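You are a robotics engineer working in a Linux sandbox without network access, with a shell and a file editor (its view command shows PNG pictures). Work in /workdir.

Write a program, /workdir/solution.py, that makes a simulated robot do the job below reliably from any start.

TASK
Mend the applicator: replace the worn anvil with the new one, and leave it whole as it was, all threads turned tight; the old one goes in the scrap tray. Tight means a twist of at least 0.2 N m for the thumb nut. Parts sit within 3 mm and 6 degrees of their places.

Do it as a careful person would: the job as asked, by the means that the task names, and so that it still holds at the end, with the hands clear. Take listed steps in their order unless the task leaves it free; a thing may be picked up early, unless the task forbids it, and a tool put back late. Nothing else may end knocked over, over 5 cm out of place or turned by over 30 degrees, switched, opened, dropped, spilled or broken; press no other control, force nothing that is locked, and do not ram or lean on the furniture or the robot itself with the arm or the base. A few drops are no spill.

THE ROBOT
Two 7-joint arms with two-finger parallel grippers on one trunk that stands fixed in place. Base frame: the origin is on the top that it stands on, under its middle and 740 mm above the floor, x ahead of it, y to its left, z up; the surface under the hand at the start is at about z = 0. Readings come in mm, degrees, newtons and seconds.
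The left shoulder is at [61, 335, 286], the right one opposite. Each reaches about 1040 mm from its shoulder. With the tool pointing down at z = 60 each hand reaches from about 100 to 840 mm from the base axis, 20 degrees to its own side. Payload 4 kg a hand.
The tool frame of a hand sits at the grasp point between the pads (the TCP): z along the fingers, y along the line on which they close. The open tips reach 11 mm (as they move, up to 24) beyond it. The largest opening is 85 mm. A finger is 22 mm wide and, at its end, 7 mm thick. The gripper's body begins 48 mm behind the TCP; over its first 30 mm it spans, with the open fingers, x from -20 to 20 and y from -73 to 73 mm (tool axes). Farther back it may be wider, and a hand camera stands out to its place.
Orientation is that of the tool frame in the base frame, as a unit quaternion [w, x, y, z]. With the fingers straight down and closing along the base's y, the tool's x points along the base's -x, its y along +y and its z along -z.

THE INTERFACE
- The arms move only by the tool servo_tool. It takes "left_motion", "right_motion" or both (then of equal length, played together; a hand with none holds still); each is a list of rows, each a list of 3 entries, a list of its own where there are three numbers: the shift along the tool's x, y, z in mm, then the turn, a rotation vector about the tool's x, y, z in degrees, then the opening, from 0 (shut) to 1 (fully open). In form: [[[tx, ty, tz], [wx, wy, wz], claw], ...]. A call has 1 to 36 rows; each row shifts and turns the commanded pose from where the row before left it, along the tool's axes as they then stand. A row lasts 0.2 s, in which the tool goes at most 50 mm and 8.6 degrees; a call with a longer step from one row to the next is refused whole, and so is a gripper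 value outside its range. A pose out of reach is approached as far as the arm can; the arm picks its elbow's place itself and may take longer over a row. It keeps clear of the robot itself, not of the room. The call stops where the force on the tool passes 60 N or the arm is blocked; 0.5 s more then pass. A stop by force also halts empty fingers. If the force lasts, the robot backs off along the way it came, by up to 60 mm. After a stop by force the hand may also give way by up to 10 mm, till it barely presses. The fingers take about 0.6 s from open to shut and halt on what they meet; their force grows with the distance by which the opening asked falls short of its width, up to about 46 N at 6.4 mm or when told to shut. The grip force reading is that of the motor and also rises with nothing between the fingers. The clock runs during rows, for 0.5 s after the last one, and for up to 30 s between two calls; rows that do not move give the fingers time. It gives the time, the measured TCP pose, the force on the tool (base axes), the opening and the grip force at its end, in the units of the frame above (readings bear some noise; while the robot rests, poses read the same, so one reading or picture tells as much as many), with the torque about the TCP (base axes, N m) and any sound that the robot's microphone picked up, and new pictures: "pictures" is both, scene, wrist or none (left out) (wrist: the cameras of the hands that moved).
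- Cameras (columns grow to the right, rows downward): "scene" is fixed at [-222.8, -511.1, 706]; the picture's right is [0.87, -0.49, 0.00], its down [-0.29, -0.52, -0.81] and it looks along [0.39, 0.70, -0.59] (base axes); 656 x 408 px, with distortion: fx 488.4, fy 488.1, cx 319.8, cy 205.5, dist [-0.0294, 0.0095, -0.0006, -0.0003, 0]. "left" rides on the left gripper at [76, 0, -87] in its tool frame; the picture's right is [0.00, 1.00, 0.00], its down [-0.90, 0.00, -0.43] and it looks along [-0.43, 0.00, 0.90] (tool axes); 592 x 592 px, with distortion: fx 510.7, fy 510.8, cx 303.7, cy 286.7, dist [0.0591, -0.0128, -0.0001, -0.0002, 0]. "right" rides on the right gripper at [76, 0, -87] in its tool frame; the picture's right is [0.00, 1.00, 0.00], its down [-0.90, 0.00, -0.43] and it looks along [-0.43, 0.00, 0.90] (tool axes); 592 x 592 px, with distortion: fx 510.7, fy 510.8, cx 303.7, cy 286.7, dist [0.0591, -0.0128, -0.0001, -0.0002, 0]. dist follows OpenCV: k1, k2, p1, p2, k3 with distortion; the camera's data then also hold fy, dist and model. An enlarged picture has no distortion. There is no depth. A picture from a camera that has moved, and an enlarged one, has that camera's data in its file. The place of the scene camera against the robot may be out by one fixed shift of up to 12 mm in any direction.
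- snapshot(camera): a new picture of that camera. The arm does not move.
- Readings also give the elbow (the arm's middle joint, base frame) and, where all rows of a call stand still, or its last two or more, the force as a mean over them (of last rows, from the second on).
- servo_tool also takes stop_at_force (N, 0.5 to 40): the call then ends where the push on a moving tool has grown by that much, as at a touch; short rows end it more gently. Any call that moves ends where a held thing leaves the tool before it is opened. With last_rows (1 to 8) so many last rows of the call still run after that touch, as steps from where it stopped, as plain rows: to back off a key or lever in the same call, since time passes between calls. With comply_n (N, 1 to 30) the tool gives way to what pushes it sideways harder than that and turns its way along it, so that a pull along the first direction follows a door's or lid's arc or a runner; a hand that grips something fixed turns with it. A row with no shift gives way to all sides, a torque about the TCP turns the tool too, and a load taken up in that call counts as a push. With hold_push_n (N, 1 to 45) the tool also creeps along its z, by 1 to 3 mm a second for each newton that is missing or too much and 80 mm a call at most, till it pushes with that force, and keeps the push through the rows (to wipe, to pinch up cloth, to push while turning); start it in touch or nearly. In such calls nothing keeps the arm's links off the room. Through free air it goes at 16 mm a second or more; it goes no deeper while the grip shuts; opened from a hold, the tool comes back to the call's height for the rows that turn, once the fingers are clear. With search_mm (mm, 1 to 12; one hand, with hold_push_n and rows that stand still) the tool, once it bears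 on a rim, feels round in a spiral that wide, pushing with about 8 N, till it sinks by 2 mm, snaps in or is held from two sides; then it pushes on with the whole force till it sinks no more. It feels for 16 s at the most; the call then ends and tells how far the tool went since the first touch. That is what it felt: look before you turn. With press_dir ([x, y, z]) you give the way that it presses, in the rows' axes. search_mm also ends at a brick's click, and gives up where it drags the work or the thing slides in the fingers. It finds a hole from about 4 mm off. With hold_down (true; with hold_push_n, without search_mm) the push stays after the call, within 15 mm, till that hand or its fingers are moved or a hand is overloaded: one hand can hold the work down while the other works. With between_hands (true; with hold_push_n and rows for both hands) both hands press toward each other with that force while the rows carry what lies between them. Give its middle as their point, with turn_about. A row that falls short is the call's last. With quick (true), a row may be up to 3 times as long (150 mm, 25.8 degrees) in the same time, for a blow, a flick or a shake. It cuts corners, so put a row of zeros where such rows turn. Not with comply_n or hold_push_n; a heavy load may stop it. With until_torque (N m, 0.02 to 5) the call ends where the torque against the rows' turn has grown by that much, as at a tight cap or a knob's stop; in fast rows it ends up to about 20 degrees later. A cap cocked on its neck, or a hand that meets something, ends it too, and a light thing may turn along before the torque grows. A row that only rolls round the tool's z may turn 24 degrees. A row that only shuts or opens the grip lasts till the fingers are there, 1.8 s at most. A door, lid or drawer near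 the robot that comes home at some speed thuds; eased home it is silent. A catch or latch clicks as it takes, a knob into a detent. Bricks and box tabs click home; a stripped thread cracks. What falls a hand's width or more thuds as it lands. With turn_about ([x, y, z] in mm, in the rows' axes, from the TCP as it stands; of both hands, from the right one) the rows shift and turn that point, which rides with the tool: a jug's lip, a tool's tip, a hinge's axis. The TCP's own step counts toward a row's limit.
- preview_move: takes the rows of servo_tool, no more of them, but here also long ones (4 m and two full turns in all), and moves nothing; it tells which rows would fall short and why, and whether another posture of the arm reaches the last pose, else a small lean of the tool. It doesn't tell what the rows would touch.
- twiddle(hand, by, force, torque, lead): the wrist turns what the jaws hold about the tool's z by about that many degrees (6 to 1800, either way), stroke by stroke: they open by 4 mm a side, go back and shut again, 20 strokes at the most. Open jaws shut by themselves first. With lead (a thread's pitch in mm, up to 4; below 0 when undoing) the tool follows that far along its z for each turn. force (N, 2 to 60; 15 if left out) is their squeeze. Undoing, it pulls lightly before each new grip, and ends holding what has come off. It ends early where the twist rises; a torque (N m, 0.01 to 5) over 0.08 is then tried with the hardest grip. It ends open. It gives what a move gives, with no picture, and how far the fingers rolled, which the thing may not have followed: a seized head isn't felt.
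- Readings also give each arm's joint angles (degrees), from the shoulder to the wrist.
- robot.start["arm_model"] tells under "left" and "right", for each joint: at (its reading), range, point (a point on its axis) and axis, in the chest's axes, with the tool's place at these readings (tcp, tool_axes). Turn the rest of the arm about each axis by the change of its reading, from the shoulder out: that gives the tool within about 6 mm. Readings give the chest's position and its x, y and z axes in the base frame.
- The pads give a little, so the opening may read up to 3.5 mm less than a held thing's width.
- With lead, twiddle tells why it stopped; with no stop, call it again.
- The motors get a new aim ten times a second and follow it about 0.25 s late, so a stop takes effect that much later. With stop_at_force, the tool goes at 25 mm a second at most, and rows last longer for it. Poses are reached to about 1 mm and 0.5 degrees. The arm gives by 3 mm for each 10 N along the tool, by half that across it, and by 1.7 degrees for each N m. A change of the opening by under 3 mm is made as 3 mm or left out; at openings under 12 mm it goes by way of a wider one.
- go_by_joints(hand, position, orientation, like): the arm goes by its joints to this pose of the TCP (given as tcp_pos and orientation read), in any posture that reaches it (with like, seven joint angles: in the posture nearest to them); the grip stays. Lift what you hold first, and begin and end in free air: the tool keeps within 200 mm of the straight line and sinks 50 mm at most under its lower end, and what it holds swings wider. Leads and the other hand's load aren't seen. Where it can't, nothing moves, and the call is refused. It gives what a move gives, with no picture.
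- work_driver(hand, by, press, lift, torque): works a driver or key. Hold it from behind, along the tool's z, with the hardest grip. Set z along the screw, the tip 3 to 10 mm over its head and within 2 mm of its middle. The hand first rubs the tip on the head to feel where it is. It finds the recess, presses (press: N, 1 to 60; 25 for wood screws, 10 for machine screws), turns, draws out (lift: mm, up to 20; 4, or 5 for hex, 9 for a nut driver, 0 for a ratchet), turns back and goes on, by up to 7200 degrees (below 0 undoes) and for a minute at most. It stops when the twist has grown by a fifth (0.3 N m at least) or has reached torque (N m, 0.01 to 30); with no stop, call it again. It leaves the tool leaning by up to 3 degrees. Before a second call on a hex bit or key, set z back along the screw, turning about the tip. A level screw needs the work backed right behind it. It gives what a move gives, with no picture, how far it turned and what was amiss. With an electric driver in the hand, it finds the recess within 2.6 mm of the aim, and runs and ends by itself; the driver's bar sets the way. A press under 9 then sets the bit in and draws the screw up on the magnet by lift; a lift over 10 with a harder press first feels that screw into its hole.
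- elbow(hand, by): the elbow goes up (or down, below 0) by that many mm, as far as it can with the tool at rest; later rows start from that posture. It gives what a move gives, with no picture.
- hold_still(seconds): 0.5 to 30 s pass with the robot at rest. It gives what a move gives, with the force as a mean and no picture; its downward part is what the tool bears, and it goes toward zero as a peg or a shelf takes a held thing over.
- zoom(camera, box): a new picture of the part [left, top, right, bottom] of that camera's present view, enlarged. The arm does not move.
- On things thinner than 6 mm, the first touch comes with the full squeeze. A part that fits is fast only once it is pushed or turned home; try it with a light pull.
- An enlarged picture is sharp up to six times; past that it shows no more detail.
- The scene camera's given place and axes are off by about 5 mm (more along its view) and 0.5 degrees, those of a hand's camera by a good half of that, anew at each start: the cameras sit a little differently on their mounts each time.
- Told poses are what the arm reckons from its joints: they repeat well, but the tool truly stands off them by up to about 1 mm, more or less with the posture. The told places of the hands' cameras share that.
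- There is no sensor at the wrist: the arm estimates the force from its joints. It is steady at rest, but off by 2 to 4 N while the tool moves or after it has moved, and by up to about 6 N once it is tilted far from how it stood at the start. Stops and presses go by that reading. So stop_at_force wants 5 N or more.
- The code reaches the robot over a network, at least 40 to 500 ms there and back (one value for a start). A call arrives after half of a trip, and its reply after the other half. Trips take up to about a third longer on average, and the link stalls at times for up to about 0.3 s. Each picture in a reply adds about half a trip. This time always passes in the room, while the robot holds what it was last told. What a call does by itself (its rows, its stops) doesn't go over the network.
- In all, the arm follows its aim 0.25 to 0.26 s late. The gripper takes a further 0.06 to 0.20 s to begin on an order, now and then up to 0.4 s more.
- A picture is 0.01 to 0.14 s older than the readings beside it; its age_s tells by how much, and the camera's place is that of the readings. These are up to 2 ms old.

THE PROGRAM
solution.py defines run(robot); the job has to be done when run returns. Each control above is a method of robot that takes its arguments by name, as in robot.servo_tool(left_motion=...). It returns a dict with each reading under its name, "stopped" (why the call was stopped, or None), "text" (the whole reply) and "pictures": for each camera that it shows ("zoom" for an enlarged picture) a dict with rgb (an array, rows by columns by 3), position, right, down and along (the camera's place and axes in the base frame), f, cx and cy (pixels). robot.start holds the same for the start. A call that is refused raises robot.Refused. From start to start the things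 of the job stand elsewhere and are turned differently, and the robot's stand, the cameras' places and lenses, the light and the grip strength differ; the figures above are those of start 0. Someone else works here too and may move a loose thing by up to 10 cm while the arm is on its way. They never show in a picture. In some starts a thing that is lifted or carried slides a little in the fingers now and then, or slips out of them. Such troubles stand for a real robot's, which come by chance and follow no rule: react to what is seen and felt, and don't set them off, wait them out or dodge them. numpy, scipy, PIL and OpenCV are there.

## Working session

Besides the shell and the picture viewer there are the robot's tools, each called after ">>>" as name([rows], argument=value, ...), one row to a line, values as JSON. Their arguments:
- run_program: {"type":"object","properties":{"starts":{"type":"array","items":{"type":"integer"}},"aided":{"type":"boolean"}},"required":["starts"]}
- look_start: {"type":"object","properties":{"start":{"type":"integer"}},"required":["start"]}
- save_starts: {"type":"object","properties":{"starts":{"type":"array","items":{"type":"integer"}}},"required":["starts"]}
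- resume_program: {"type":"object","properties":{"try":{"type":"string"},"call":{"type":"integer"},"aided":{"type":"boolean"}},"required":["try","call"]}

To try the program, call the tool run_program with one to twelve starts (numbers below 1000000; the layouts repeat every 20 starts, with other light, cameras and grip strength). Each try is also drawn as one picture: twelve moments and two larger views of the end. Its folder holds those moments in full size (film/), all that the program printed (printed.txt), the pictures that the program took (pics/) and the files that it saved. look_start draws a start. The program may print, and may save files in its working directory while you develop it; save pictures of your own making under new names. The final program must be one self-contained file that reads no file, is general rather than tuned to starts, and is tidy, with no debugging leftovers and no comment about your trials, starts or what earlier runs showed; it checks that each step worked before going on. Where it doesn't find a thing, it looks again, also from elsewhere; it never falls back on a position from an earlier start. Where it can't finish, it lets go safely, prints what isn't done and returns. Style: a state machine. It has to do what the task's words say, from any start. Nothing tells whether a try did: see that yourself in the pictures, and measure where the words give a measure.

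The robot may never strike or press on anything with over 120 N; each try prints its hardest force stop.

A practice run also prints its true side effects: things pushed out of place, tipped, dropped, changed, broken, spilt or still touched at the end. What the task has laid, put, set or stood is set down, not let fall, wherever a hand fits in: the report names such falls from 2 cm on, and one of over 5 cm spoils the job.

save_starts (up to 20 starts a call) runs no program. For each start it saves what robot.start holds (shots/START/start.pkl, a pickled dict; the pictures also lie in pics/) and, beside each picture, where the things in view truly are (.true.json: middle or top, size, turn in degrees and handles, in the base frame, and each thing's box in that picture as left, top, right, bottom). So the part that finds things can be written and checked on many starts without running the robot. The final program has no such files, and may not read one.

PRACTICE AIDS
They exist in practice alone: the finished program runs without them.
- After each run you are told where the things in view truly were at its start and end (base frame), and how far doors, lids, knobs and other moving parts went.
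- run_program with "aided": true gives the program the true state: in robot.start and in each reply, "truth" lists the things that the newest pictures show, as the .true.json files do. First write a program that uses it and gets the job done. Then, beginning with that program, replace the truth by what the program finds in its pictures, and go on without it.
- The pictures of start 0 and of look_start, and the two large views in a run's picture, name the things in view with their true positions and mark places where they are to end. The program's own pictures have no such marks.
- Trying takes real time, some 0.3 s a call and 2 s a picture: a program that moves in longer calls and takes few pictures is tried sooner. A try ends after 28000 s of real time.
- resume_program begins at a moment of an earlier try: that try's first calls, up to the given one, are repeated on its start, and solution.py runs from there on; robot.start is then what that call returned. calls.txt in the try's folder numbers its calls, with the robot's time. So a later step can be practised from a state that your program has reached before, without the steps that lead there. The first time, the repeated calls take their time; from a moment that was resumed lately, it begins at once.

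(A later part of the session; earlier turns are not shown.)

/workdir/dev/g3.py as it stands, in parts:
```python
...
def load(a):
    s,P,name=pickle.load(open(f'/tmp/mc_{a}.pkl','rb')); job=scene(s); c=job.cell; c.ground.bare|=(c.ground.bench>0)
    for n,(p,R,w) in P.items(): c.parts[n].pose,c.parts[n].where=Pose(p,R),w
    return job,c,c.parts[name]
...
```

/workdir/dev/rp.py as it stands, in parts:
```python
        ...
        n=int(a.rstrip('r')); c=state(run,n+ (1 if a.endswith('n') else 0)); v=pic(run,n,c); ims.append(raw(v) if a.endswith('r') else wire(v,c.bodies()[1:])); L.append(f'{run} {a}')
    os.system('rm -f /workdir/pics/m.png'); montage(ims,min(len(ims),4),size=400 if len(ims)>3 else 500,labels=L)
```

>>> run_program(starts=[132,133,134,135,136,137,138,139,142,146,147,153])

```text
start 132: the program ran to its end; ended at 1066 s after 619 calls; force stops 0; side effects: none; picture: runs/026_start132/film.png
truly, at the start (base frame, mm): new anvil middle [234.0, 23.0, 22.0], turned -69.0 degrees; anvil keeper middle [168.0, 200.0, 45.0], turned -90.0 degrees; terminal guide middle [168.0, 200.0, 54.0], turned -90.0 degrees; applicator ram middle [197.0, 200.0, 92.0], turned -90.0 degrees; thumb nut middle [168.0, 254.0, 68.0], turned -90.0 degrees; thumb nut middle [168.0, 146.0, 68.0], turned -90.0 degrees; worn anvil middle [168.0, 200.0, 50.0], turned -90.0 degrees; leaflet middle [478.0, 141.0, 133.0], turned -78.0 degrees; applicator frame middle [190.0, 200.0, 53.0], turned -90.0 degrees
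truly, at the end (base frame, mm): new anvil middle [168.0, 200.0, 50.0], turned 90.0 degrees; anvil keeper middle [168.0, 200.0, 45.0], turned -90.0 degrees; terminal guide middle [168.0, 200.0, 54.0], turned -90.0 degrees; applicator ram middle [197.0, 200.0, 92.0], turned -90.0 degrees; thumb nut middle [168.0, 254.0, 68.0], turned -32.0 degrees; thumb nut middle [168.0, 146.0, 68.0], turned -101.0 degrees; worn anvil middle [170.0, -120.0, 28.0], turned 90.0 degrees; scrap tray top [170.0, -120.0, 6.0], turned -90.0 degrees; applicator frame middle [190.0, 200.0, 53.0], turned -90.0 degrees; scrap tray middle [170.0, -120.0, 20.0], turned -90.0 degrees; leaflet middle [478.0, 141.0, 133.0], turned -78.0 degrees
lift: stopped in row 7 (right hand): the held thing left the tool; the commanded pose is now the measured one
Done: the new anvil is in, both nuts are tight and the worn anvil is in the scrap tray.

start 133: the program ran to its end; ended at 1107 s after 614 calls; force stops 0; side effects: none; picture: runs/026_start133/film.png
truly, at the start (base frame, mm): new anvil middle [38.0, 177.0, 22.0], turned 73.0 degrees; anvil keeper middle [118.0, 150.0, 45.0], turned -90.0 degrees; terminal guide middle [118.0, 150.0, 54.0], turned -90.0 degrees; applicator ram middle [147.0, 150.0, 92.0], turned -90.0 degrees; thumb nut middle [118.0, 204.0, 68.0], turned -90.0 degrees; thumb nut middle [118.0, 96.0, 68.0], turned -90.0 degrees; worn anvil middle [118.0, 150.0, 50.0], turned -90.0 degrees; scrap tray top [120.0, -170.0, 6.0], turned -90.0 degrees; leaflet middle [390.0, 65.0, 133.0], turned -104.0 degrees; applicator frame middle [140.0, 150.0, 53.0], turned -90.0 degrees; scrap tray middle [120.0, -170.0, 20.0], turned -90.0 degrees
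truly, at the end (base frame, mm): new anvil middle [118.0, 150.0, 50.0], turned 90.0 degrees; anvil keeper middle [119.0, 150.0, 45.0], turned -90.0 degrees; terminal guide middle [118.0, 151.0, 54.0], turned -90.0 degrees; applicator ram middle [147.0, 150.0, 92.0], turned -90.0 degrees; thumb nut middle [118.0, 204.0, 68.0], turned -100.0 degrees; thumb nut middle [118.0, 96.0, 68.0], turned -88.0 degrees; worn anvil middle [120.0, -145.0, 28.0], turned 151.0 degrees; scrap tray top [120.0, -170.0, 6.0], turned -90.0 degrees; leaflet middle [390.0, 65.0, 133.0], turned -104.0 degrees; applicator frame middle [140.0, 150.0, 53.0], turned -90.0 degrees; scrap tray middle [120.0, -170.0, 20.0], turned -90.0 degrees
Done: the new anvil is in, both nuts are tight and the worn anvil is in the scrap tray.

start 134: the program ran to its end; ended at 1064 s after 604 calls; force stops 0; side effects: none; picture: runs/026_start134/film.png
truly, at the start (base frame, mm): new anvil middle [40.0, 240.0, 22.0], turned -27.0 degrees; anvil keeper middle [168.0, 200.0, 45.0], turned -90.0 degrees; terminal guide middle [168.0, 200.0, 54.0], turned -90.0 degrees; applicator ram middle [197.0, 200.0, 92.0], turned -90.0 degrees; thumb nut middle [168.0, 254.0, 68.0], turned -90.0 degrees; thumb nut middle [168.0, 146.0, 68.0], turned -90.0 degrees; worn anvil middle [168.0, 200.0, 50.0], turned -90.0 degrees; scrap tray top [170.0, -120.0, 6.0], turned -90.0 degrees; leaflet middle [432.0, 70.0, 133.0], turned -77.0 degrees; applicator frame middle [190.0, 200.0, 53.0], turned -90.0 degrees; scrap tray middle [170.0, -120.0, 20.0], turned -90.0 degrees
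truly, at the end (base frame, mm): new anvil middle [168.0, 200.0, 50.0], turned -91.0 degrees; anvil keeper middle [168.0, 200.0, 45.0], turned -90.0 degrees; terminal guide middle [168.0, 200.0, 54.0], turned -90.0 degrees; applicator ram middle [197.0, 200.0, 92.0], turned -90.0 degrees; thumb nut middle [168.0, 254.0, 68.0], turned -43.0 degrees; thumb nut middle [168.0, 146.0, 68.0], turned -91.0 degrees; worn anvil middle [170.0, -120.0, 28.0], turned 91.0 degrees; scrap tray top [170.0, -120.0, 6.0], turned -90.0 degrees; leaflet middle [432.0, 70.0, 133.0], turned -77.0 degrees; applicator frame middle [190.0, 200.0, 53.0], turned -90.0 degrees; scrap tray middle [170.0, -120.0, 20.0], turned -90.0 degrees
Done: the new anvil is in, both nuts are tight and the worn anvil is in the scrap tray.

start 135: the program ran to its end; ended at 1130 s after 563 calls; force stops 0; side effects: none; picture: runs/026_start135/film.png
truly, at the start (base frame, mm): new anvil middle [49.0, 161.0, 22.0], turned -81.0 degrees; anvil keeper middle [168.0, 150.0, 45.0], turned -90.0 degrees; terminal guide middle [168.0, 150.0, 54.0], turned -90.0 degrees; applicator ram middle [197.0, 150.0, 92.0], turned -90.0 degrees; thumb nut middle [168.0, 204.0, 68.0], turned -90.0 degrees; thumb nut middle [168.0, 96.0, 68.0], turned -90.0 degrees; worn anvil middle [168.0, 150.0, 50.0], turned -90.0 degrees; scrap tray top [170.0, -170.0, 6.0], turned -90.0 degrees; leaflet middle [427.0, 152.0, 133.0], turned -89.0 degrees; applicator frame middle [190.0, 150.0, 53.0], turned -90.0 degrees; scrap tray middle [170.0, -170.0, 20.0], turned -90.0 degrees
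truly, at the end (base frame, mm): new anvil middle [168.0, 150.0, 50.0], turned -90.0 degrees; anvil keeper middle [168.0, 150.0, 45.0], turned -90.0 degrees; terminal guide middle [168.0, 150.0, 54.0], turned -90.0 degrees; applicator ram middle [197.0, 150.0, 92.0], turned -90.0 degrees; thumb nut middle [168.0, 204.0, 68.0], turned -100.0 degrees; thumb nut middle [168.0, 96.0, 68.0], turned -95.0 degrees; worn anvil middle [170.0, -156.0, 28.0], turned 120.0 degrees; scrap tray top [170.0, -170.0, 6.0], turned -90.0 degrees; applicator frame middle [190.0, 150.0, 53.0], turned -90.0 degrees; leaflet middle [427.0, 152.0, 133.0], turned -89.0 degrees; scrap tray middle [170.0, -170.0, 20.0], turned -90.0 degrees
Done: the new anvil is in, both nuts are tight and the worn anvil is in the scrap tray.

start 136: the program ran to its end; ended at 1342 s after 611 calls; force stops 0; side effects: none; picture: runs/026_start136/film.png
truly, at the start (base frame, mm): new anvil middle [128.0, -3.0, 22.0], turned 9.0 degrees; anvil keeper middle [168.0, 150.0, 45.0], turned -90.0 degrees; terminal guide middle [168.0, 150.0, 54.0], turned -90.0 degrees; applicator ram middle [197.0, 150.0, 92.0], turned -90.0 degrees; thumb nut middle [168.0, 204.0, 68.0], turned -90.0 degrees; thumb nut middle [168.0, 96.0, 68.0], turned -90.0 degrees; worn anvil middle [168.0, 150.0, 50.0], turned -90.0 degrees; scrap tray top [170.0, -170.0, 6.0], turned -90.0 degrees; leaflet middle [452.0, 204.0, 133.0], turned -83.0 degrees; applicator frame middle [190.0, 150.0, 53.0], turned -90.0 degrees; scrap tray middle [170.0, -170.0, 20.0], turned -90.0 degrees
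truly, at the end (base frame, mm): new anvil middle [168.0, 150.0, 50.0], turned 90.0 degrees; anvil keeper middle [168.0, 149.0, 45.0], turned -90.0 degrees; terminal guide middle [168.0, 149.0, 54.0], turned -90.0 degrees; applicator ram middle [197.0, 150.0, 92.0], turned -90.0 degrees; thumb nut middle [168.0, 204.0, 68.0], turned -96.0 degrees; thumb nut middle [168.0, 96.0, 68.0], turned -92.0 degrees; worn anvil middle [171.0, -158.0, 28.0], turned 120.0 degrees; scrap tray top [170.0, -170.0, 6.0], turned -90.0 degrees; applicator frame middle [190.0, 150.0, 53.0], turned -90.0 degrees; leaflet middle [452.0, 204.0, 133.0], turned -83.0 degrees; scrap tray middle [170.0, -170.0, 20.0], turned -90.0 degrees
Done: the new anvil is in, both nuts are tight and the worn anvil is in the scrap tray.

start 137: the program ran to its end; ended at 1324 s after 668 calls; force stops 0; side effects: none; picture: runs/026_start137/film.png
truly, at the start (base frame, mm): new anvil middle [98.0, 9.0, 22.0], turned 136.0 degrees; anvil keeper middle [118.0, 150.0, 45.0], turned -90.0 degrees; terminal guide middle [118.0, 150.0, 54.0], turned -90.0 degrees; applicator ram middle [147.0, 150.0, 92.0], turned -90.0 degrees; thumb nut middle [118.0, 204.0, 68.0], turned -90.0 degrees; thumb nut middle [118.0, 96.0, 68.0], turned -90.0 degrees; worn anvil middle [118.0, 150.0, 50.0], turned -90.0 degrees; scrap tray top [120.0, -170.0, 6.0], turned -90.0 degrees; leaflet middle [336.0, 191.0, 133.0], turned -85.0 degrees; applicator frame middle [140.0, 150.0, 53.0], turned -90.0 degrees
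truly, at the end (base frame, mm): new anvil middle [118.0, 150.0, 50.0], turned -90.0 degrees; anvil keeper middle [118.0, 150.0, 45.0], turned -90.0 degrees; terminal guide middle [118.0, 150.0, 54.0], turned -90.0 degrees; applicator ram middle [147.0, 150.0, 92.0], turned -90.0 degrees; thumb nut middle [118.0, 204.0, 68.0], turned -103.0 degrees; thumb nut middle [118.0, 96.0, 68.0], turned -89.0 degrees; worn anvil middle [119.0, -146.0, 28.0], turned 150.0 degrees; scrap tray top [120.0, -170.0, 6.0], turned -90.0 degrees; leaflet middle [336.0, 191.0, 133.0], turned -85.0 degrees; applicator frame middle [140.0, 150.0, 53.0], turned -90.0 degrees; scrap tray middle [120.0, -170.0, 20.0], turned -90.0 degrees
approach: the guide is not where it was
Done: the new anvil is in, both nuts are tight and the worn anvil is in the scrap tray.

start 138: the program ran to its end; ended at 1125 s after 589 calls; force stops 0; side effects: none; picture: runs/026_start138/film.png
truly, at the start (base frame, mm): anvil keeper middle [168.0, 200.0, 45.0], turned -90.0 degrees; terminal guide middle [168.0, 200.0, 54.0], turned -90.0 degrees; applicator ram middle [197.0, 200.0, 92.0], turned -90.0 degrees; thumb nut middle [168.0, 254.0, 68.0], turned -90.0 degrees; thumb nut middle [168.0, 146.0, 68.0], turned -90.0 degrees; worn anvil middle [168.0, 200.0, 50.0], turned -90.0 degrees; scrap tray top [170.0, -120.0, 6.0], turned -90.0 degrees; leaflet middle [380.0, 329.0, 133.0], turned -85.0 degrees; applicator frame middle [190.0, 200.0, 53.0], turned -90.0 degrees
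truly, at the end (base frame, mm): new anvil middle [168.0, 200.0, 50.0], turned 90.0 degrees; anvil keeper middle [168.0, 200.0, 45.0], turned -90.0 degrees; terminal guide middle [168.0, 200.0, 54.0], turned -90.0 degrees; applicator ram middle [197.0, 200.0, 92.0], turned -90.0 degrees; thumb nut middle [168.0, 254.0, 68.0], turned -39.0 degrees; thumb nut middle [168.0, 146.0, 68.0], turned -90.0 degrees; worn anvil middle [169.0, -120.0, 28.0], turned 89.0 degrees; scrap tray top [170.0, -120.0, 6.0], turned -90.0 degrees; applicator frame middle [190.0, 200.0, 53.0], turned -90.0 degrees; scrap tray middle [170.0, -120.0, 20.0], turned -90.0 degrees; leaflet middle [380.0, 329.0, 133.0], turned -85.0 degrees
Done: the new anvil is in, both nuts are tight and the worn anvil is in the scrap tray.

start 139: the program ran to its end; ended at 1287 s after 735 calls; force stops 0; side effects: ap scrap was pushed out of place; picture: runs/026_start139/film.png
truly, at the start (base frame, mm): new anvil middle [52.0, 112.0, 22.0], turned -76.0 degrees; anvil keeper middle [168.0, 200.0, 45.0], turned -90.0 degrees; terminal guide middle [168.0, 200.0, 54.0], turned -90.0 degrees; applicator ram middle [197.0, 200.0, 92.0], turned -90.0 degrees; thumb nut middle [168.0, 254.0, 68.0], turned -90.0 degrees; thumb nut middle [168.0, 146.0, 68.0], turned -90.0 degrees; worn anvil middle [168.0, 200.0, 50.0], turned -90.0 degrees; scrap tray top [170.0, -120.0, 6.0], turned -90.0 degrees; leaflet middle [384.0, 86.0, 133.0], turned -94.0 degrees; applicator frame middle [190.0, 200.0, 53.0], turned -90.0 degrees; scrap tray middle [170.0, -120.0, 20.0], turned -90.0 degrees
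truly, at the end (base frame, mm): new anvil middle [168.0, 200.0, 50.0], turned -90.0 degrees; anvil keeper middle [168.0, 200.0, 45.0], turned -90.0 degrees; terminal guide middle [167.0, 200.0, 54.0], turned -90.0 degrees; applicator ram middle [197.0, 200.0, 92.0], turned -90.0 degrees; thumb nut middle [168.0, 254.0, 68.0], turned -51.0 degrees; thumb nut middle [168.0, 146.0, 68.0], turned -99.0 degrees; worn anvil middle [147.0, -185.0, 28.0], turned 158.0 degrees; scrap tray top [143.0, -215.0, 6.0], turned -96.0 degrees; leaflet middle [384.0, 86.0, 133.0], turned -94.0 degrees; applicator frame middle [190.0, 200.0, 53.0], turned -90.0 degrees; scrap tray middle [143.0, -215.0, 20.0], turned -96.0 degrees
carry: stopped in row 8 (right hand): the held thing left the tool; the commanded pose is now the measured one
Done: the new anvil is in, both nuts are tight and the worn anvil is in the scrap tray.

start 142: the program ran to its end; ended at 1123 s after 598 calls; force stops 0; side effects: none; picture: runs/026_start142/film.png
truly, at the start (base frame, mm): new anvil middle [45.0, 119.0, 22.0], turned 90.0 degrees; anvil keeper middle [168.0, 200.0, 45.0], turned -90.0 degrees; terminal guide middle [168.0, 200.0, 54.0], turned -90.0 degrees; applicator ram middle [197.0, 200.0, 92.0], turned -90.0 degrees; thumb nut middle [168.0, 254.0, 68.0], turned -90.0 degrees; thumb nut middle [168.0, 146.0, 68.0], turned -90.0 degrees; worn anvil middle [168.0, 200.0, 50.0], turned -90.0 degrees; scrap tray top [170.0, -120.0, 6.0], turned -90.0 degrees; leaflet middle [457.0, 202.0, 133.0], turned -81.0 degrees; applicator frame middle [190.0, 200.0, 53.0], turned -90.0 degrees; scrap tray middle [170.0, -120.0, 20.0], turned -90.0 degrees
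truly, at the end (base frame, mm): new anvil middle [168.0, 200.0, 50.0], turned 91.0 degrees; anvil keeper middle [168.0, 201.0, 45.0], turned -90.0 degrees; terminal guide middle [168.0, 200.0, 54.0], turned -90.0 degrees; applicator ram middle [197.0, 201.0, 92.0], turned -90.0 degrees; thumb nut middle [168.0, 254.0, 68.0], turned -52.0 degrees; thumb nut middle [168.0, 146.0, 68.0], turned -97.0 degrees; worn anvil middle [170.0, -120.0, 28.0], turned 90.0 degrees; scrap tray top [170.0, -120.0, 6.0], turned -90.0 degrees; applicator frame middle [190.0, 200.0, 53.0], turned -90.0 degrees; scrap tray middle [170.0, -120.0, 20.0], turned -90.0 degrees; leaflet middle [457.0, 202.0, 133.0], turned -81.0 degrees
Done: the new anvil is in, both nuts are tight and the worn anvil is in the scrap tray.

start 146: the program ran to its end; ended at 1197 s after 632 calls; force stops 0; side effects: none; picture: runs/026_start146/film.png
truly, at the start (base frame, mm): new anvil middle [107.0, 6.0, 22.0], turned 17.0 degrees; anvil keeper middle [118.0, 150.0, 45.0], turned -90.0 degrees; terminal guide middle [118.0, 150.0, 54.0], turned -90.0 degrees; applicator ram middle [147.0, 150.0, 92.0], turned -90.0 degrees; thumb nut middle [118.0, 204.0, 68.0], turned -90.0 degrees; thumb nut middle [118.0, 96.0, 68.0], turned -90.0 degrees; worn anvil middle [118.0, 150.0, 50.0], turned -90.0 degrees; scrap tray top [120.0, -170.0, 6.0], turned -90.0 degrees; leaflet middle [444.0, 212.0, 133.0], turned -99.0 degrees; applicator frame middle [140.0, 150.0, 53.0], turned -90.0 degrees; scrap tray middle [120.0, -170.0, 20.0], turned -90.0 degrees
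truly, at the end (base frame, mm): new anvil middle [118.0, 150.0, 50.0], turned 90.0 degrees; anvil keeper middle [118.0, 150.0, 45.0], turned -90.0 degrees; terminal guide middle [118.0, 149.0, 54.0], turned -90.0 degrees; applicator ram middle [147.0, 150.0, 92.0], turned -90.0 degrees; thumb nut middle [118.0, 204.0, 68.0], turned -104.0 degrees; thumb nut middle [118.0, 96.0, 68.0], turned -91.0 degrees; worn anvil middle [121.0, -144.0, 28.0], turned 150.0 degrees; scrap tray top [120.0, -170.0, 6.0], turned -90.0 degrees; applicator frame middle [140.0, 150.0, 53.0], turned -90.0 degrees; leaflet middle [444.0, 212.0, 133.0], turned -99.0 degrees; scrap tray middle [120.0, -170.0, 20.0], turned -90.0 degrees
approach: the keeper is not where it was
Done: the new anvil is in, both nuts are tight and the worn anvil is in the scrap tray.

start 147: the program ran to its end; ended at 1159 s after 660 calls; force stops 0; side effects: none; picture: runs/026_start147/film.png
truly, at the start (base frame, mm): new anvil middle [114.0, -35.0, 22.0], turned -109.0 degrees; anvil keeper middle [68.0, 150.0, 45.0], turned -90.0 degrees; terminal guide middle [68.0, 150.0, 54.0], turned -90.0 degrees; applicator ram middle [97.0, 150.0, 92.0], turned -90.0 degrees; thumb nut middle [68.0, 204.0, 68.0], turned -90.0 degrees; thumb nut middle [68.0, 96.0, 68.0], turned -90.0 degrees; worn anvil middle [68.0, 150.0, 50.0], turned -90.0 degrees; scrap tray top [70.0, -170.0, 6.0], turned -90.0 degrees; leaflet middle [332.0, 264.0, 133.0], turned -76.0 degrees; applicator frame middle [90.0, 150.0, 53.0], turned -90.0 degrees; scrap tray middle [70.0, -170.0, 20.0], turned -90.0 degrees
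truly, at the end (base frame, mm): new anvil middle [68.0, 150.0, 50.0], turned 91.0 degrees; anvil keeper middle [67.0, 150.0, 45.0], turned -90.0 degrees; terminal guide middle [68.0, 150.0, 54.0], turned -90.0 degrees; applicator ram middle [97.0, 150.0, 92.0], turned -90.0 degrees; thumb nut middle [68.0, 204.0, 68.0], turned -110.0 degrees; thumb nut middle [68.0, 96.0, 68.0], turned -53.0 degrees; worn anvil middle [70.0, -157.0, 28.0], turned 150.0 degrees; scrap tray top [70.0, -170.0, 6.0], turned -90.0 degrees; applicator frame middle [90.0, 150.0, 53.0], turned -90.0 degrees; leaflet middle [332.0, 264.0, 133.0], turned -76.0 degrees; scrap tray middle [70.0, -170.0, 20.0], turned -90.0 degrees
Done: the new anvil is in, both nuts are tight and the worn anvil is in the scrap tray.

start 153: the program ran to its end; ended at 1097 s after 618 calls; force stops 0; side effects: none; picture: runs/026_start153/film.png
truly, at the start (base frame, mm): new anvil middle [38.0, 177.0, 22.0], turned 73.0 degrees; anvil keeper middle [118.0, 150.0, 45.0], turned -90.0 degrees; terminal guide middle [118.0, 150.0, 54.0], turned -90.0 degrees; applicator ram middle [147.0, 150.0, 92.0], turned -90.0 degrees; thumb nut middle [118.0, 204.0, 68.0], turned -90.0 degrees; thumb nut middle [118.0, 96.0, 68.0], turned -90.0 degrees; worn anvil middle [118.0, 150.0, 50.0], turned -90.0 degrees; scrap tray top [120.0, -170.0, 6.0], turned -90.0 degrees; leaflet middle [390.0, 65.0, 133.0], turned -104.0 degrees; applicator frame middle [140.0, 150.0, 53.0], turned -90.0 degrees
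truly, at the end (base frame, mm): new anvil middle [118.0, 150.0, 50.0], turned 90.0 degrees; anvil keeper middle [118.0, 150.0, 45.0], turned -90.0 degrees; terminal guide middle [118.0, 149.0, 54.0], turned -90.0 degrees; applicator ram middle [147.0, 150.0, 92.0], turned -90.0 degrees; thumb nut middle [118.0, 204.0, 68.0], turned -104.0 degrees; thumb nut middle [118.0, 96.0, 68.0], turned -94.0 degrees; worn anvil middle [119.0, -144.0, 28.0], turned 150.0 degrees; scrap tray top [120.0, -170.0, 6.0], turned -90.0 degrees; leaflet middle [390.0, 65.0, 133.0], turned -104.0 degrees; applicator frame middle [140.0, 150.0, 53.0], turned -90.0 degrees; scrap tray middle [120.0, -170.0, 20.0], turned -90.0 degrees
Done: the new anvil is in, both nuts are tight and the worn anvil is in the scrap tray.
```

View /workdir/runs/026_start139/film.png

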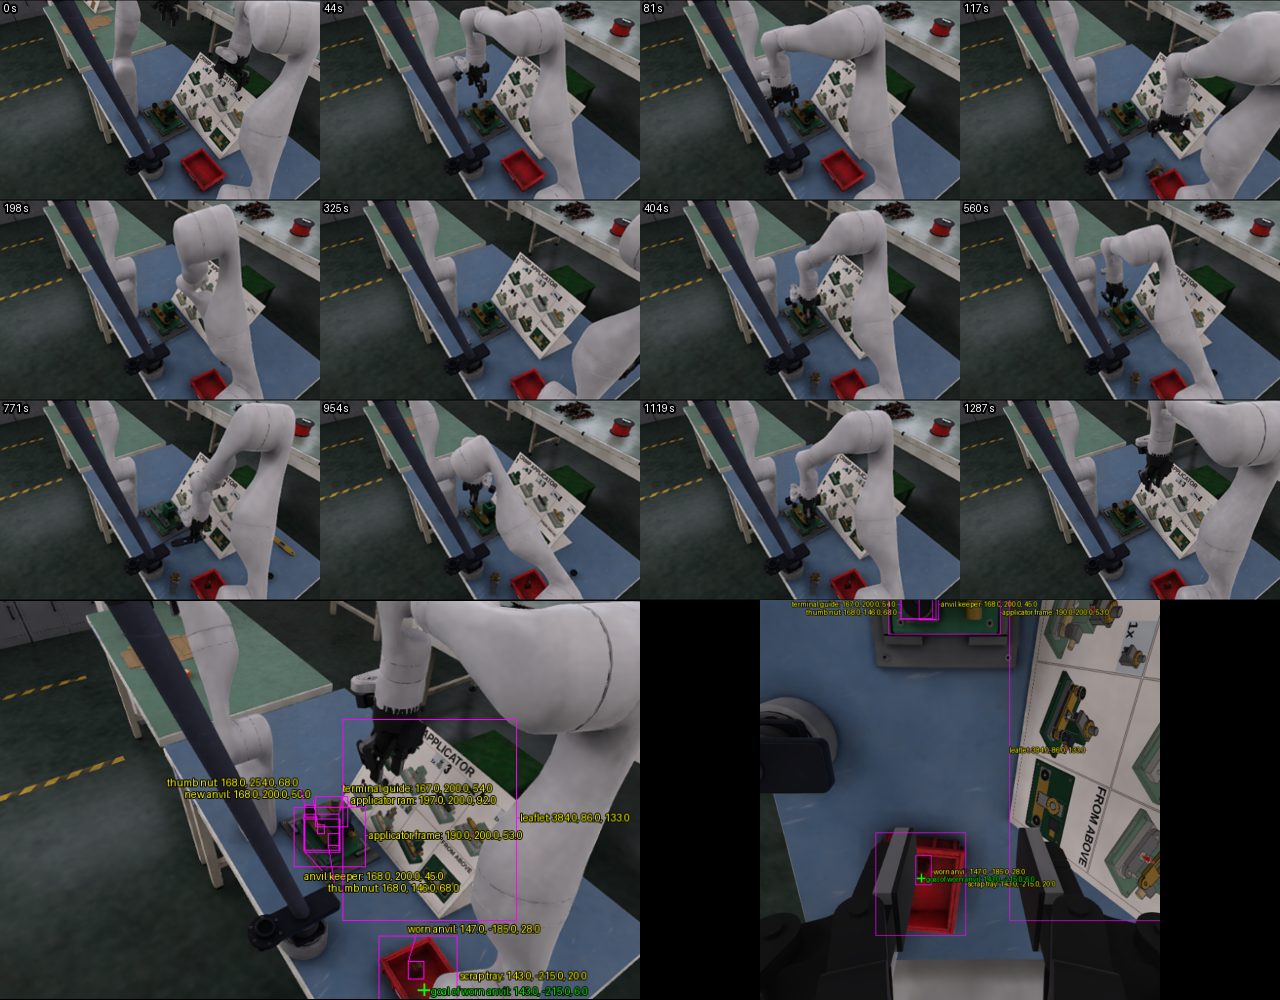

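```bash
cd /workdir/runs/026_start139; cat printed.txt; ls pics | grep zoom.png | sed 's/_zoom.png//' | tr '\n' ' '; cat pics/007_zoom.json; awk '{printf "%s:%s:%s ", $1,$2,substr($4,1,2)}' calls.txt | cut -c1-5000
```

```text
carry: stopped in row 8 (right hand): the held thing left the tool; the commanded pose is now the measured one
Done: the new anvil is in, both nuts are tight and the worn anvil is in the scrap tray.
007 012 015 020 023 027 032 038 040 045 050 053 058 061 065 069 073 080 089 095 105 110 113 117 120 124 128 135 141 157 169 172 177 181 189 194 199 209 212 216 220 227 232 240 245 256 293 299 304 310 363 369 374 381 387 393 398 405 410 416 421 431 436 441 442 447 457 462 466 468 470 475 480 485 491 493 495 500 502 504 509 516 521 528 530 532 536 543 548 553 555 559 565 658 667 672 677 679 683 688 761 767 773 779 781 783 788 {"position": [154.0, 230.7, 426.8], "right": [0.0009, 1.0, -0.0004], "down": [0.9027, -0.0007, 0.4304], "along": [0.4304, -0.0008, -0.9027], "f": 520.7, "cx": 303.8, "cy": 287.3, "age_s": 0.047}1:1.2:se 2:6.5:go 3:7.6:se 4:7.8:pr 5:10.4:se 6:10.5:zo 7:10.7:pr 8:13.8:se 9:15.2:se 10:15.3:zo 11:15.5:pr 12:18.1:se 13:18.2:zo 14:18.3:pr 15:21.6:se 16:22.8:se 17:22.9:zo 18:28.3:se 19:28.5:zo 20:29.9:se 21:30.1:pr 22:32.1:se 23:32.2:zo 24:32.3:pr 25:35.5:se 26:36.7:se 27:36.8:zo 28:37.0:pr 29:40.2:se 30:43.5:se 31:44.5:se 32:44.6:zo 33:46.0:se 34:46.1:zo 35:47.4:se 36:49.4:pr 37:51.6:se 38:51.8:zo 39:51.9:pr 40:55.1:se 41:56.5:se 42:56.6:zo 43:56.9:pr 44:59.5:se 45:59.6:zo 46:59.9:pr 47:63.1:se 48:64.1:se 49:64.2:zo 50:64.4:pr 51:67.4:se 52:67.5:zo 53:69.5:pr 54:72.3:se 55:72.4:zo 56:73.7:pr 57:76.1:se 58:76.2:zo 59:76.4:pr 60:79.6:se 61:80.8:se 62:81.0:zo 63:81.2:pr 64:84.4:se 65:86.0:se 66:87.2:el 67:87.3:zo 68:90.1:pr 69:90.3:pr 70:90.4:pr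 71:90.9:pr 72:91.0:pr 73:94.8:se 74:96.5:se 75:96.6:zo 76:98.7:se 77:100.5:se 78:101.7:se 79:104.9:se 80:105.0:zo 81:105.6:pr 82:105.8:pr 83:108.0:se 84:108.7:se 85:108.9:pr 86:111.5:se 87:113.0:se 88:113.1:zo 89:113.2:pr 90:116.5:se 91:117.5:se 92:117.5:zo 93:117.7:pr 94:120.7:se 95:120.8:zo 96:123.1:pr 97:125.5:se 98:125.6:zo 99:126.9:pr 100:129.3:se 101:129.4:zo 102:129.6:pr 103:132.6:se 104:132.8:zo 105:132.9:pr 106:136.1:se 107:137.1:se 108:137.3:zo 109:167.4:pr 110:167.7:pr 111:167.8:pr 112:170.6:se 113:172.2:se 114:172.3:zo 115:173.7:se 116:175.5:se 117:176.5:se 118:179.1:se 119:179.2:zo 120:180.2:pr 121:180.5:pr 122:182.5:se 123:184.5:se 124:186.5:se 125:188.5:se 126:190.5:se 127:192.3:el 128:194.3:se 129:196.3:se 130:198.0:el 131:200.0:se 132:201.0:se 133:201.2:zo 134:202.7:se 135:206.7:se 136:207.8:se 137:208.9:se 138:210.1:se 139:211.3:se 140:212.7:se 141:212.8:pr 142:215.1:se 143:216.7:se 144:216.8:zo 145:217.4:pr 146:219.0:se 147:219.1:zo 148:219.3:pr 149:222.5:se 150:224.1:se 151:224.2:zo 152:224.4:pr 153:227.6:se 154:229.2:se 155:229.3:zo 156:252.5:pr 157:252.8:pr 158:253.1:pr 159:253.2:pr 160:257.0:se 161:258.4:se 162:258.5:zo 163:260.1:se 164:261.9:se 165:263.1:se 166:265.5:se 167:265.6:zo 168:266.2:pr 169:266.3:pr 170:268.5:se 171:268.6:zo 172:269.9:se 173:271.8:se 174:273.2:se 175:274.6:se 176:274.8:pr 177:278.1:se 178:280.4:se 179:281.6:se 180:281.7:zo 181:283.0:pr 182:284.6:se 183:284.7:zo 184:284.9:pr 185:288.1:se 186:289.7:se 187:289.8:zo 188:290.0:pr 189:293.2:se 190:294.4:se 191:294.5:zo 192:324.7:pr 193:325.0:pr 194:325.1:pr 195:328.3:se 196:331.1:se 197:331.2:zo 198:332.7:se 199:334.6:se 200:336.4:se 201:338.9:se 202:339.0:zo 203:339.6:pr 204:339.9:pr 205:343.1:se 206:346.3:se 207:348.1:se 208:349.9:el 209:350.0:zo 210:351.3:se 211:353.0:se 212:354.5:se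 213:355.9:se 214:356.0:zo 215:356.4:pr 216:356.8:pr 217:357.0:pr 218:359.0:se 219:361.0:se 220:363.1:se 221:365.0:se 222:367.2:se 223:368.4:se 224:368.5:zo 225:370.4:se 226:372.2:se 227:372.3:pr 228:372.4:pr 229:374.6:se 230:378.8:se 231:383.0:se 232:387.2:se 233:391.4:se 234:395.8:se 235:400.0:se 236:404.2:se 237:408.4:se 238:412.8:se 239:417.0:se 240:421.4:se 241:425.7:se 242:429.9:se 243:434.3:se 244:438.5:se 245:442.8:se 246:446.9:se 247:451.1:se 248:455.5:se 249:459.7:se 250:464.1:se 251:468.5:se 252:472.6:se 253:473.7:se 254:474.7:se 255:475.7:se 256:475.8:zo 257:476.6:pr 258:477.0:pr 259:480.2:se 260:483.4:se 261:486.0:se 262:486.1:zo 263:487.3:se 264:489.4:se 265:490.4:se 266:491.8:se 267:491.9:zo 268:492.2:pr 269:492.5:pr 270:492.7:pr 271:495.9:se 272:498.5:se 273:498.6:zo 274:500.3:se 275:502.1:se 276:502.2:pr 277:502.3:pr 278:502.4:pr 279:504.6:se 280:508.0:se 281:511.7:se 282:514.8:se 283:518.1:se 284:521.2:se 285:524.4:se 286:527.6:se 287:530.8:se 288:534.0:se 289:537.2:se 290:540.4:se 291:543.8:se 292:547.0:se 293:550.4:se 294:553.7:se 295:557.1:se 296:560.3:se 297:563.5:se 298:566.7:se 299:569.9:se 300:573.3:se 301:576.5:se 302:579.7:se 303:582.9:se 304:586.0:se 305:589.3:se 306:592.5:se 307:595.7:se 308:598.9:se 309:602.1:se 310:605.3:se 311:608.5:se 312:611.9:se 313:615.3:se 314:618.5:se 315:619.8:se 316:623.0:se 317:626.2:se 318:627.2:se 319:628.2:se 320:629.2:se 321:629.3:zo 322:630.0:pr 323:630.3:pr 324:633.7:se 325:636.9:se 326:638.2:se 327:638.4:zo 328:639.7:se 329:641.7:se 330:642.7:se 331:644.1:se 332:644.2:zo 333:644.6:pr 334:644.8:pr 335:645.0:pr 336:648.2:se 337:651.4:se 338:652.4:se 339:652.7:zo 340:654.5:se 341:656.3:se 342:657.4:se 343:659.2:se 344:659.3:zo 345:660.1:pr 346:660.5:pr 347:663.8:se 348:667.0:se 349:667.9:se 350:668.1:zo 351:669.3:se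 352:671.5:se 353:673.0:se 354:674.4:se 355:674.5:zo 356:674.9:pr 357:675.4:pr 358:675.6:pr 359:678.8:se 360:682.0:se 361:683.2:se 362:683.3:zo 363:685.0:se 364:686.8:se 365:687.7:se 366:689.9:se 367:690.0:zo 368:690.6:pr 369:690.7:pr 370:693.9:se 371:695.3:se 372:695.4:zo 373:696.7:se 374:698.7:se 375:699.7:se 376:701.1:se 377:701.2:zo 378:701.5:pr 379:701.9:pr 380:702.2:pr 381:702.5:pr 382:702.9:pr 383:703.0:pr 384:703.1:pr 385:706.4:se 386:707.6:se 387:707.6:zo 388:709.4:se 389:711.2:se 390:712.2:se 391:713.6:se 392:713.7:zo 393:714.2:pr 394:714.3:pr 395:717.5:se 396:720.7:se 397:720.8:zo 398:721.1:zo 399:722.4:se 4
```

```bash
cd /workdir; cat > dev/zm.py <<'EOF'
"""montage of a clean run's pictures: python dev/zm.py 026_start139 95 105 ..."""
import sys,cv2,json,numpy as np
run=sys.argv[1]; ims=[]
for a in sys.argv[2:]:
    if '_' in a: run=a; continue
    f=f'/workdir/runs/{run}/pics/{int(a):03d}_zoom'; im=cv2.imread(f+'.png'); j=json.load(open(f+'.json'))
    im=cv2.resize((255*(im/255)**.7).astype(np.uint8)[::-1,::-1],(330,330),interpolation=cv2.INTER_AREA).copy(); cv2.putText(im,f'{a} {np.round(j["position"]).astype(int)}',(3,14),0,.45,(255,255,255),1,cv2.LINE_AA); ims.append(im)
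ims+=[ims[0]*0]*(-len(ims)%4)
cv2.imwrite('/workdir/pics/m.png',np.vstack([np.hstack(ims[i:i+4]) for i in range(0,len(ims),4)]))
EOF
python dev/zm.py 026_start139 95 105 110 113 117 120 124 128 135 141 157 169
```

```text
(no output)
```

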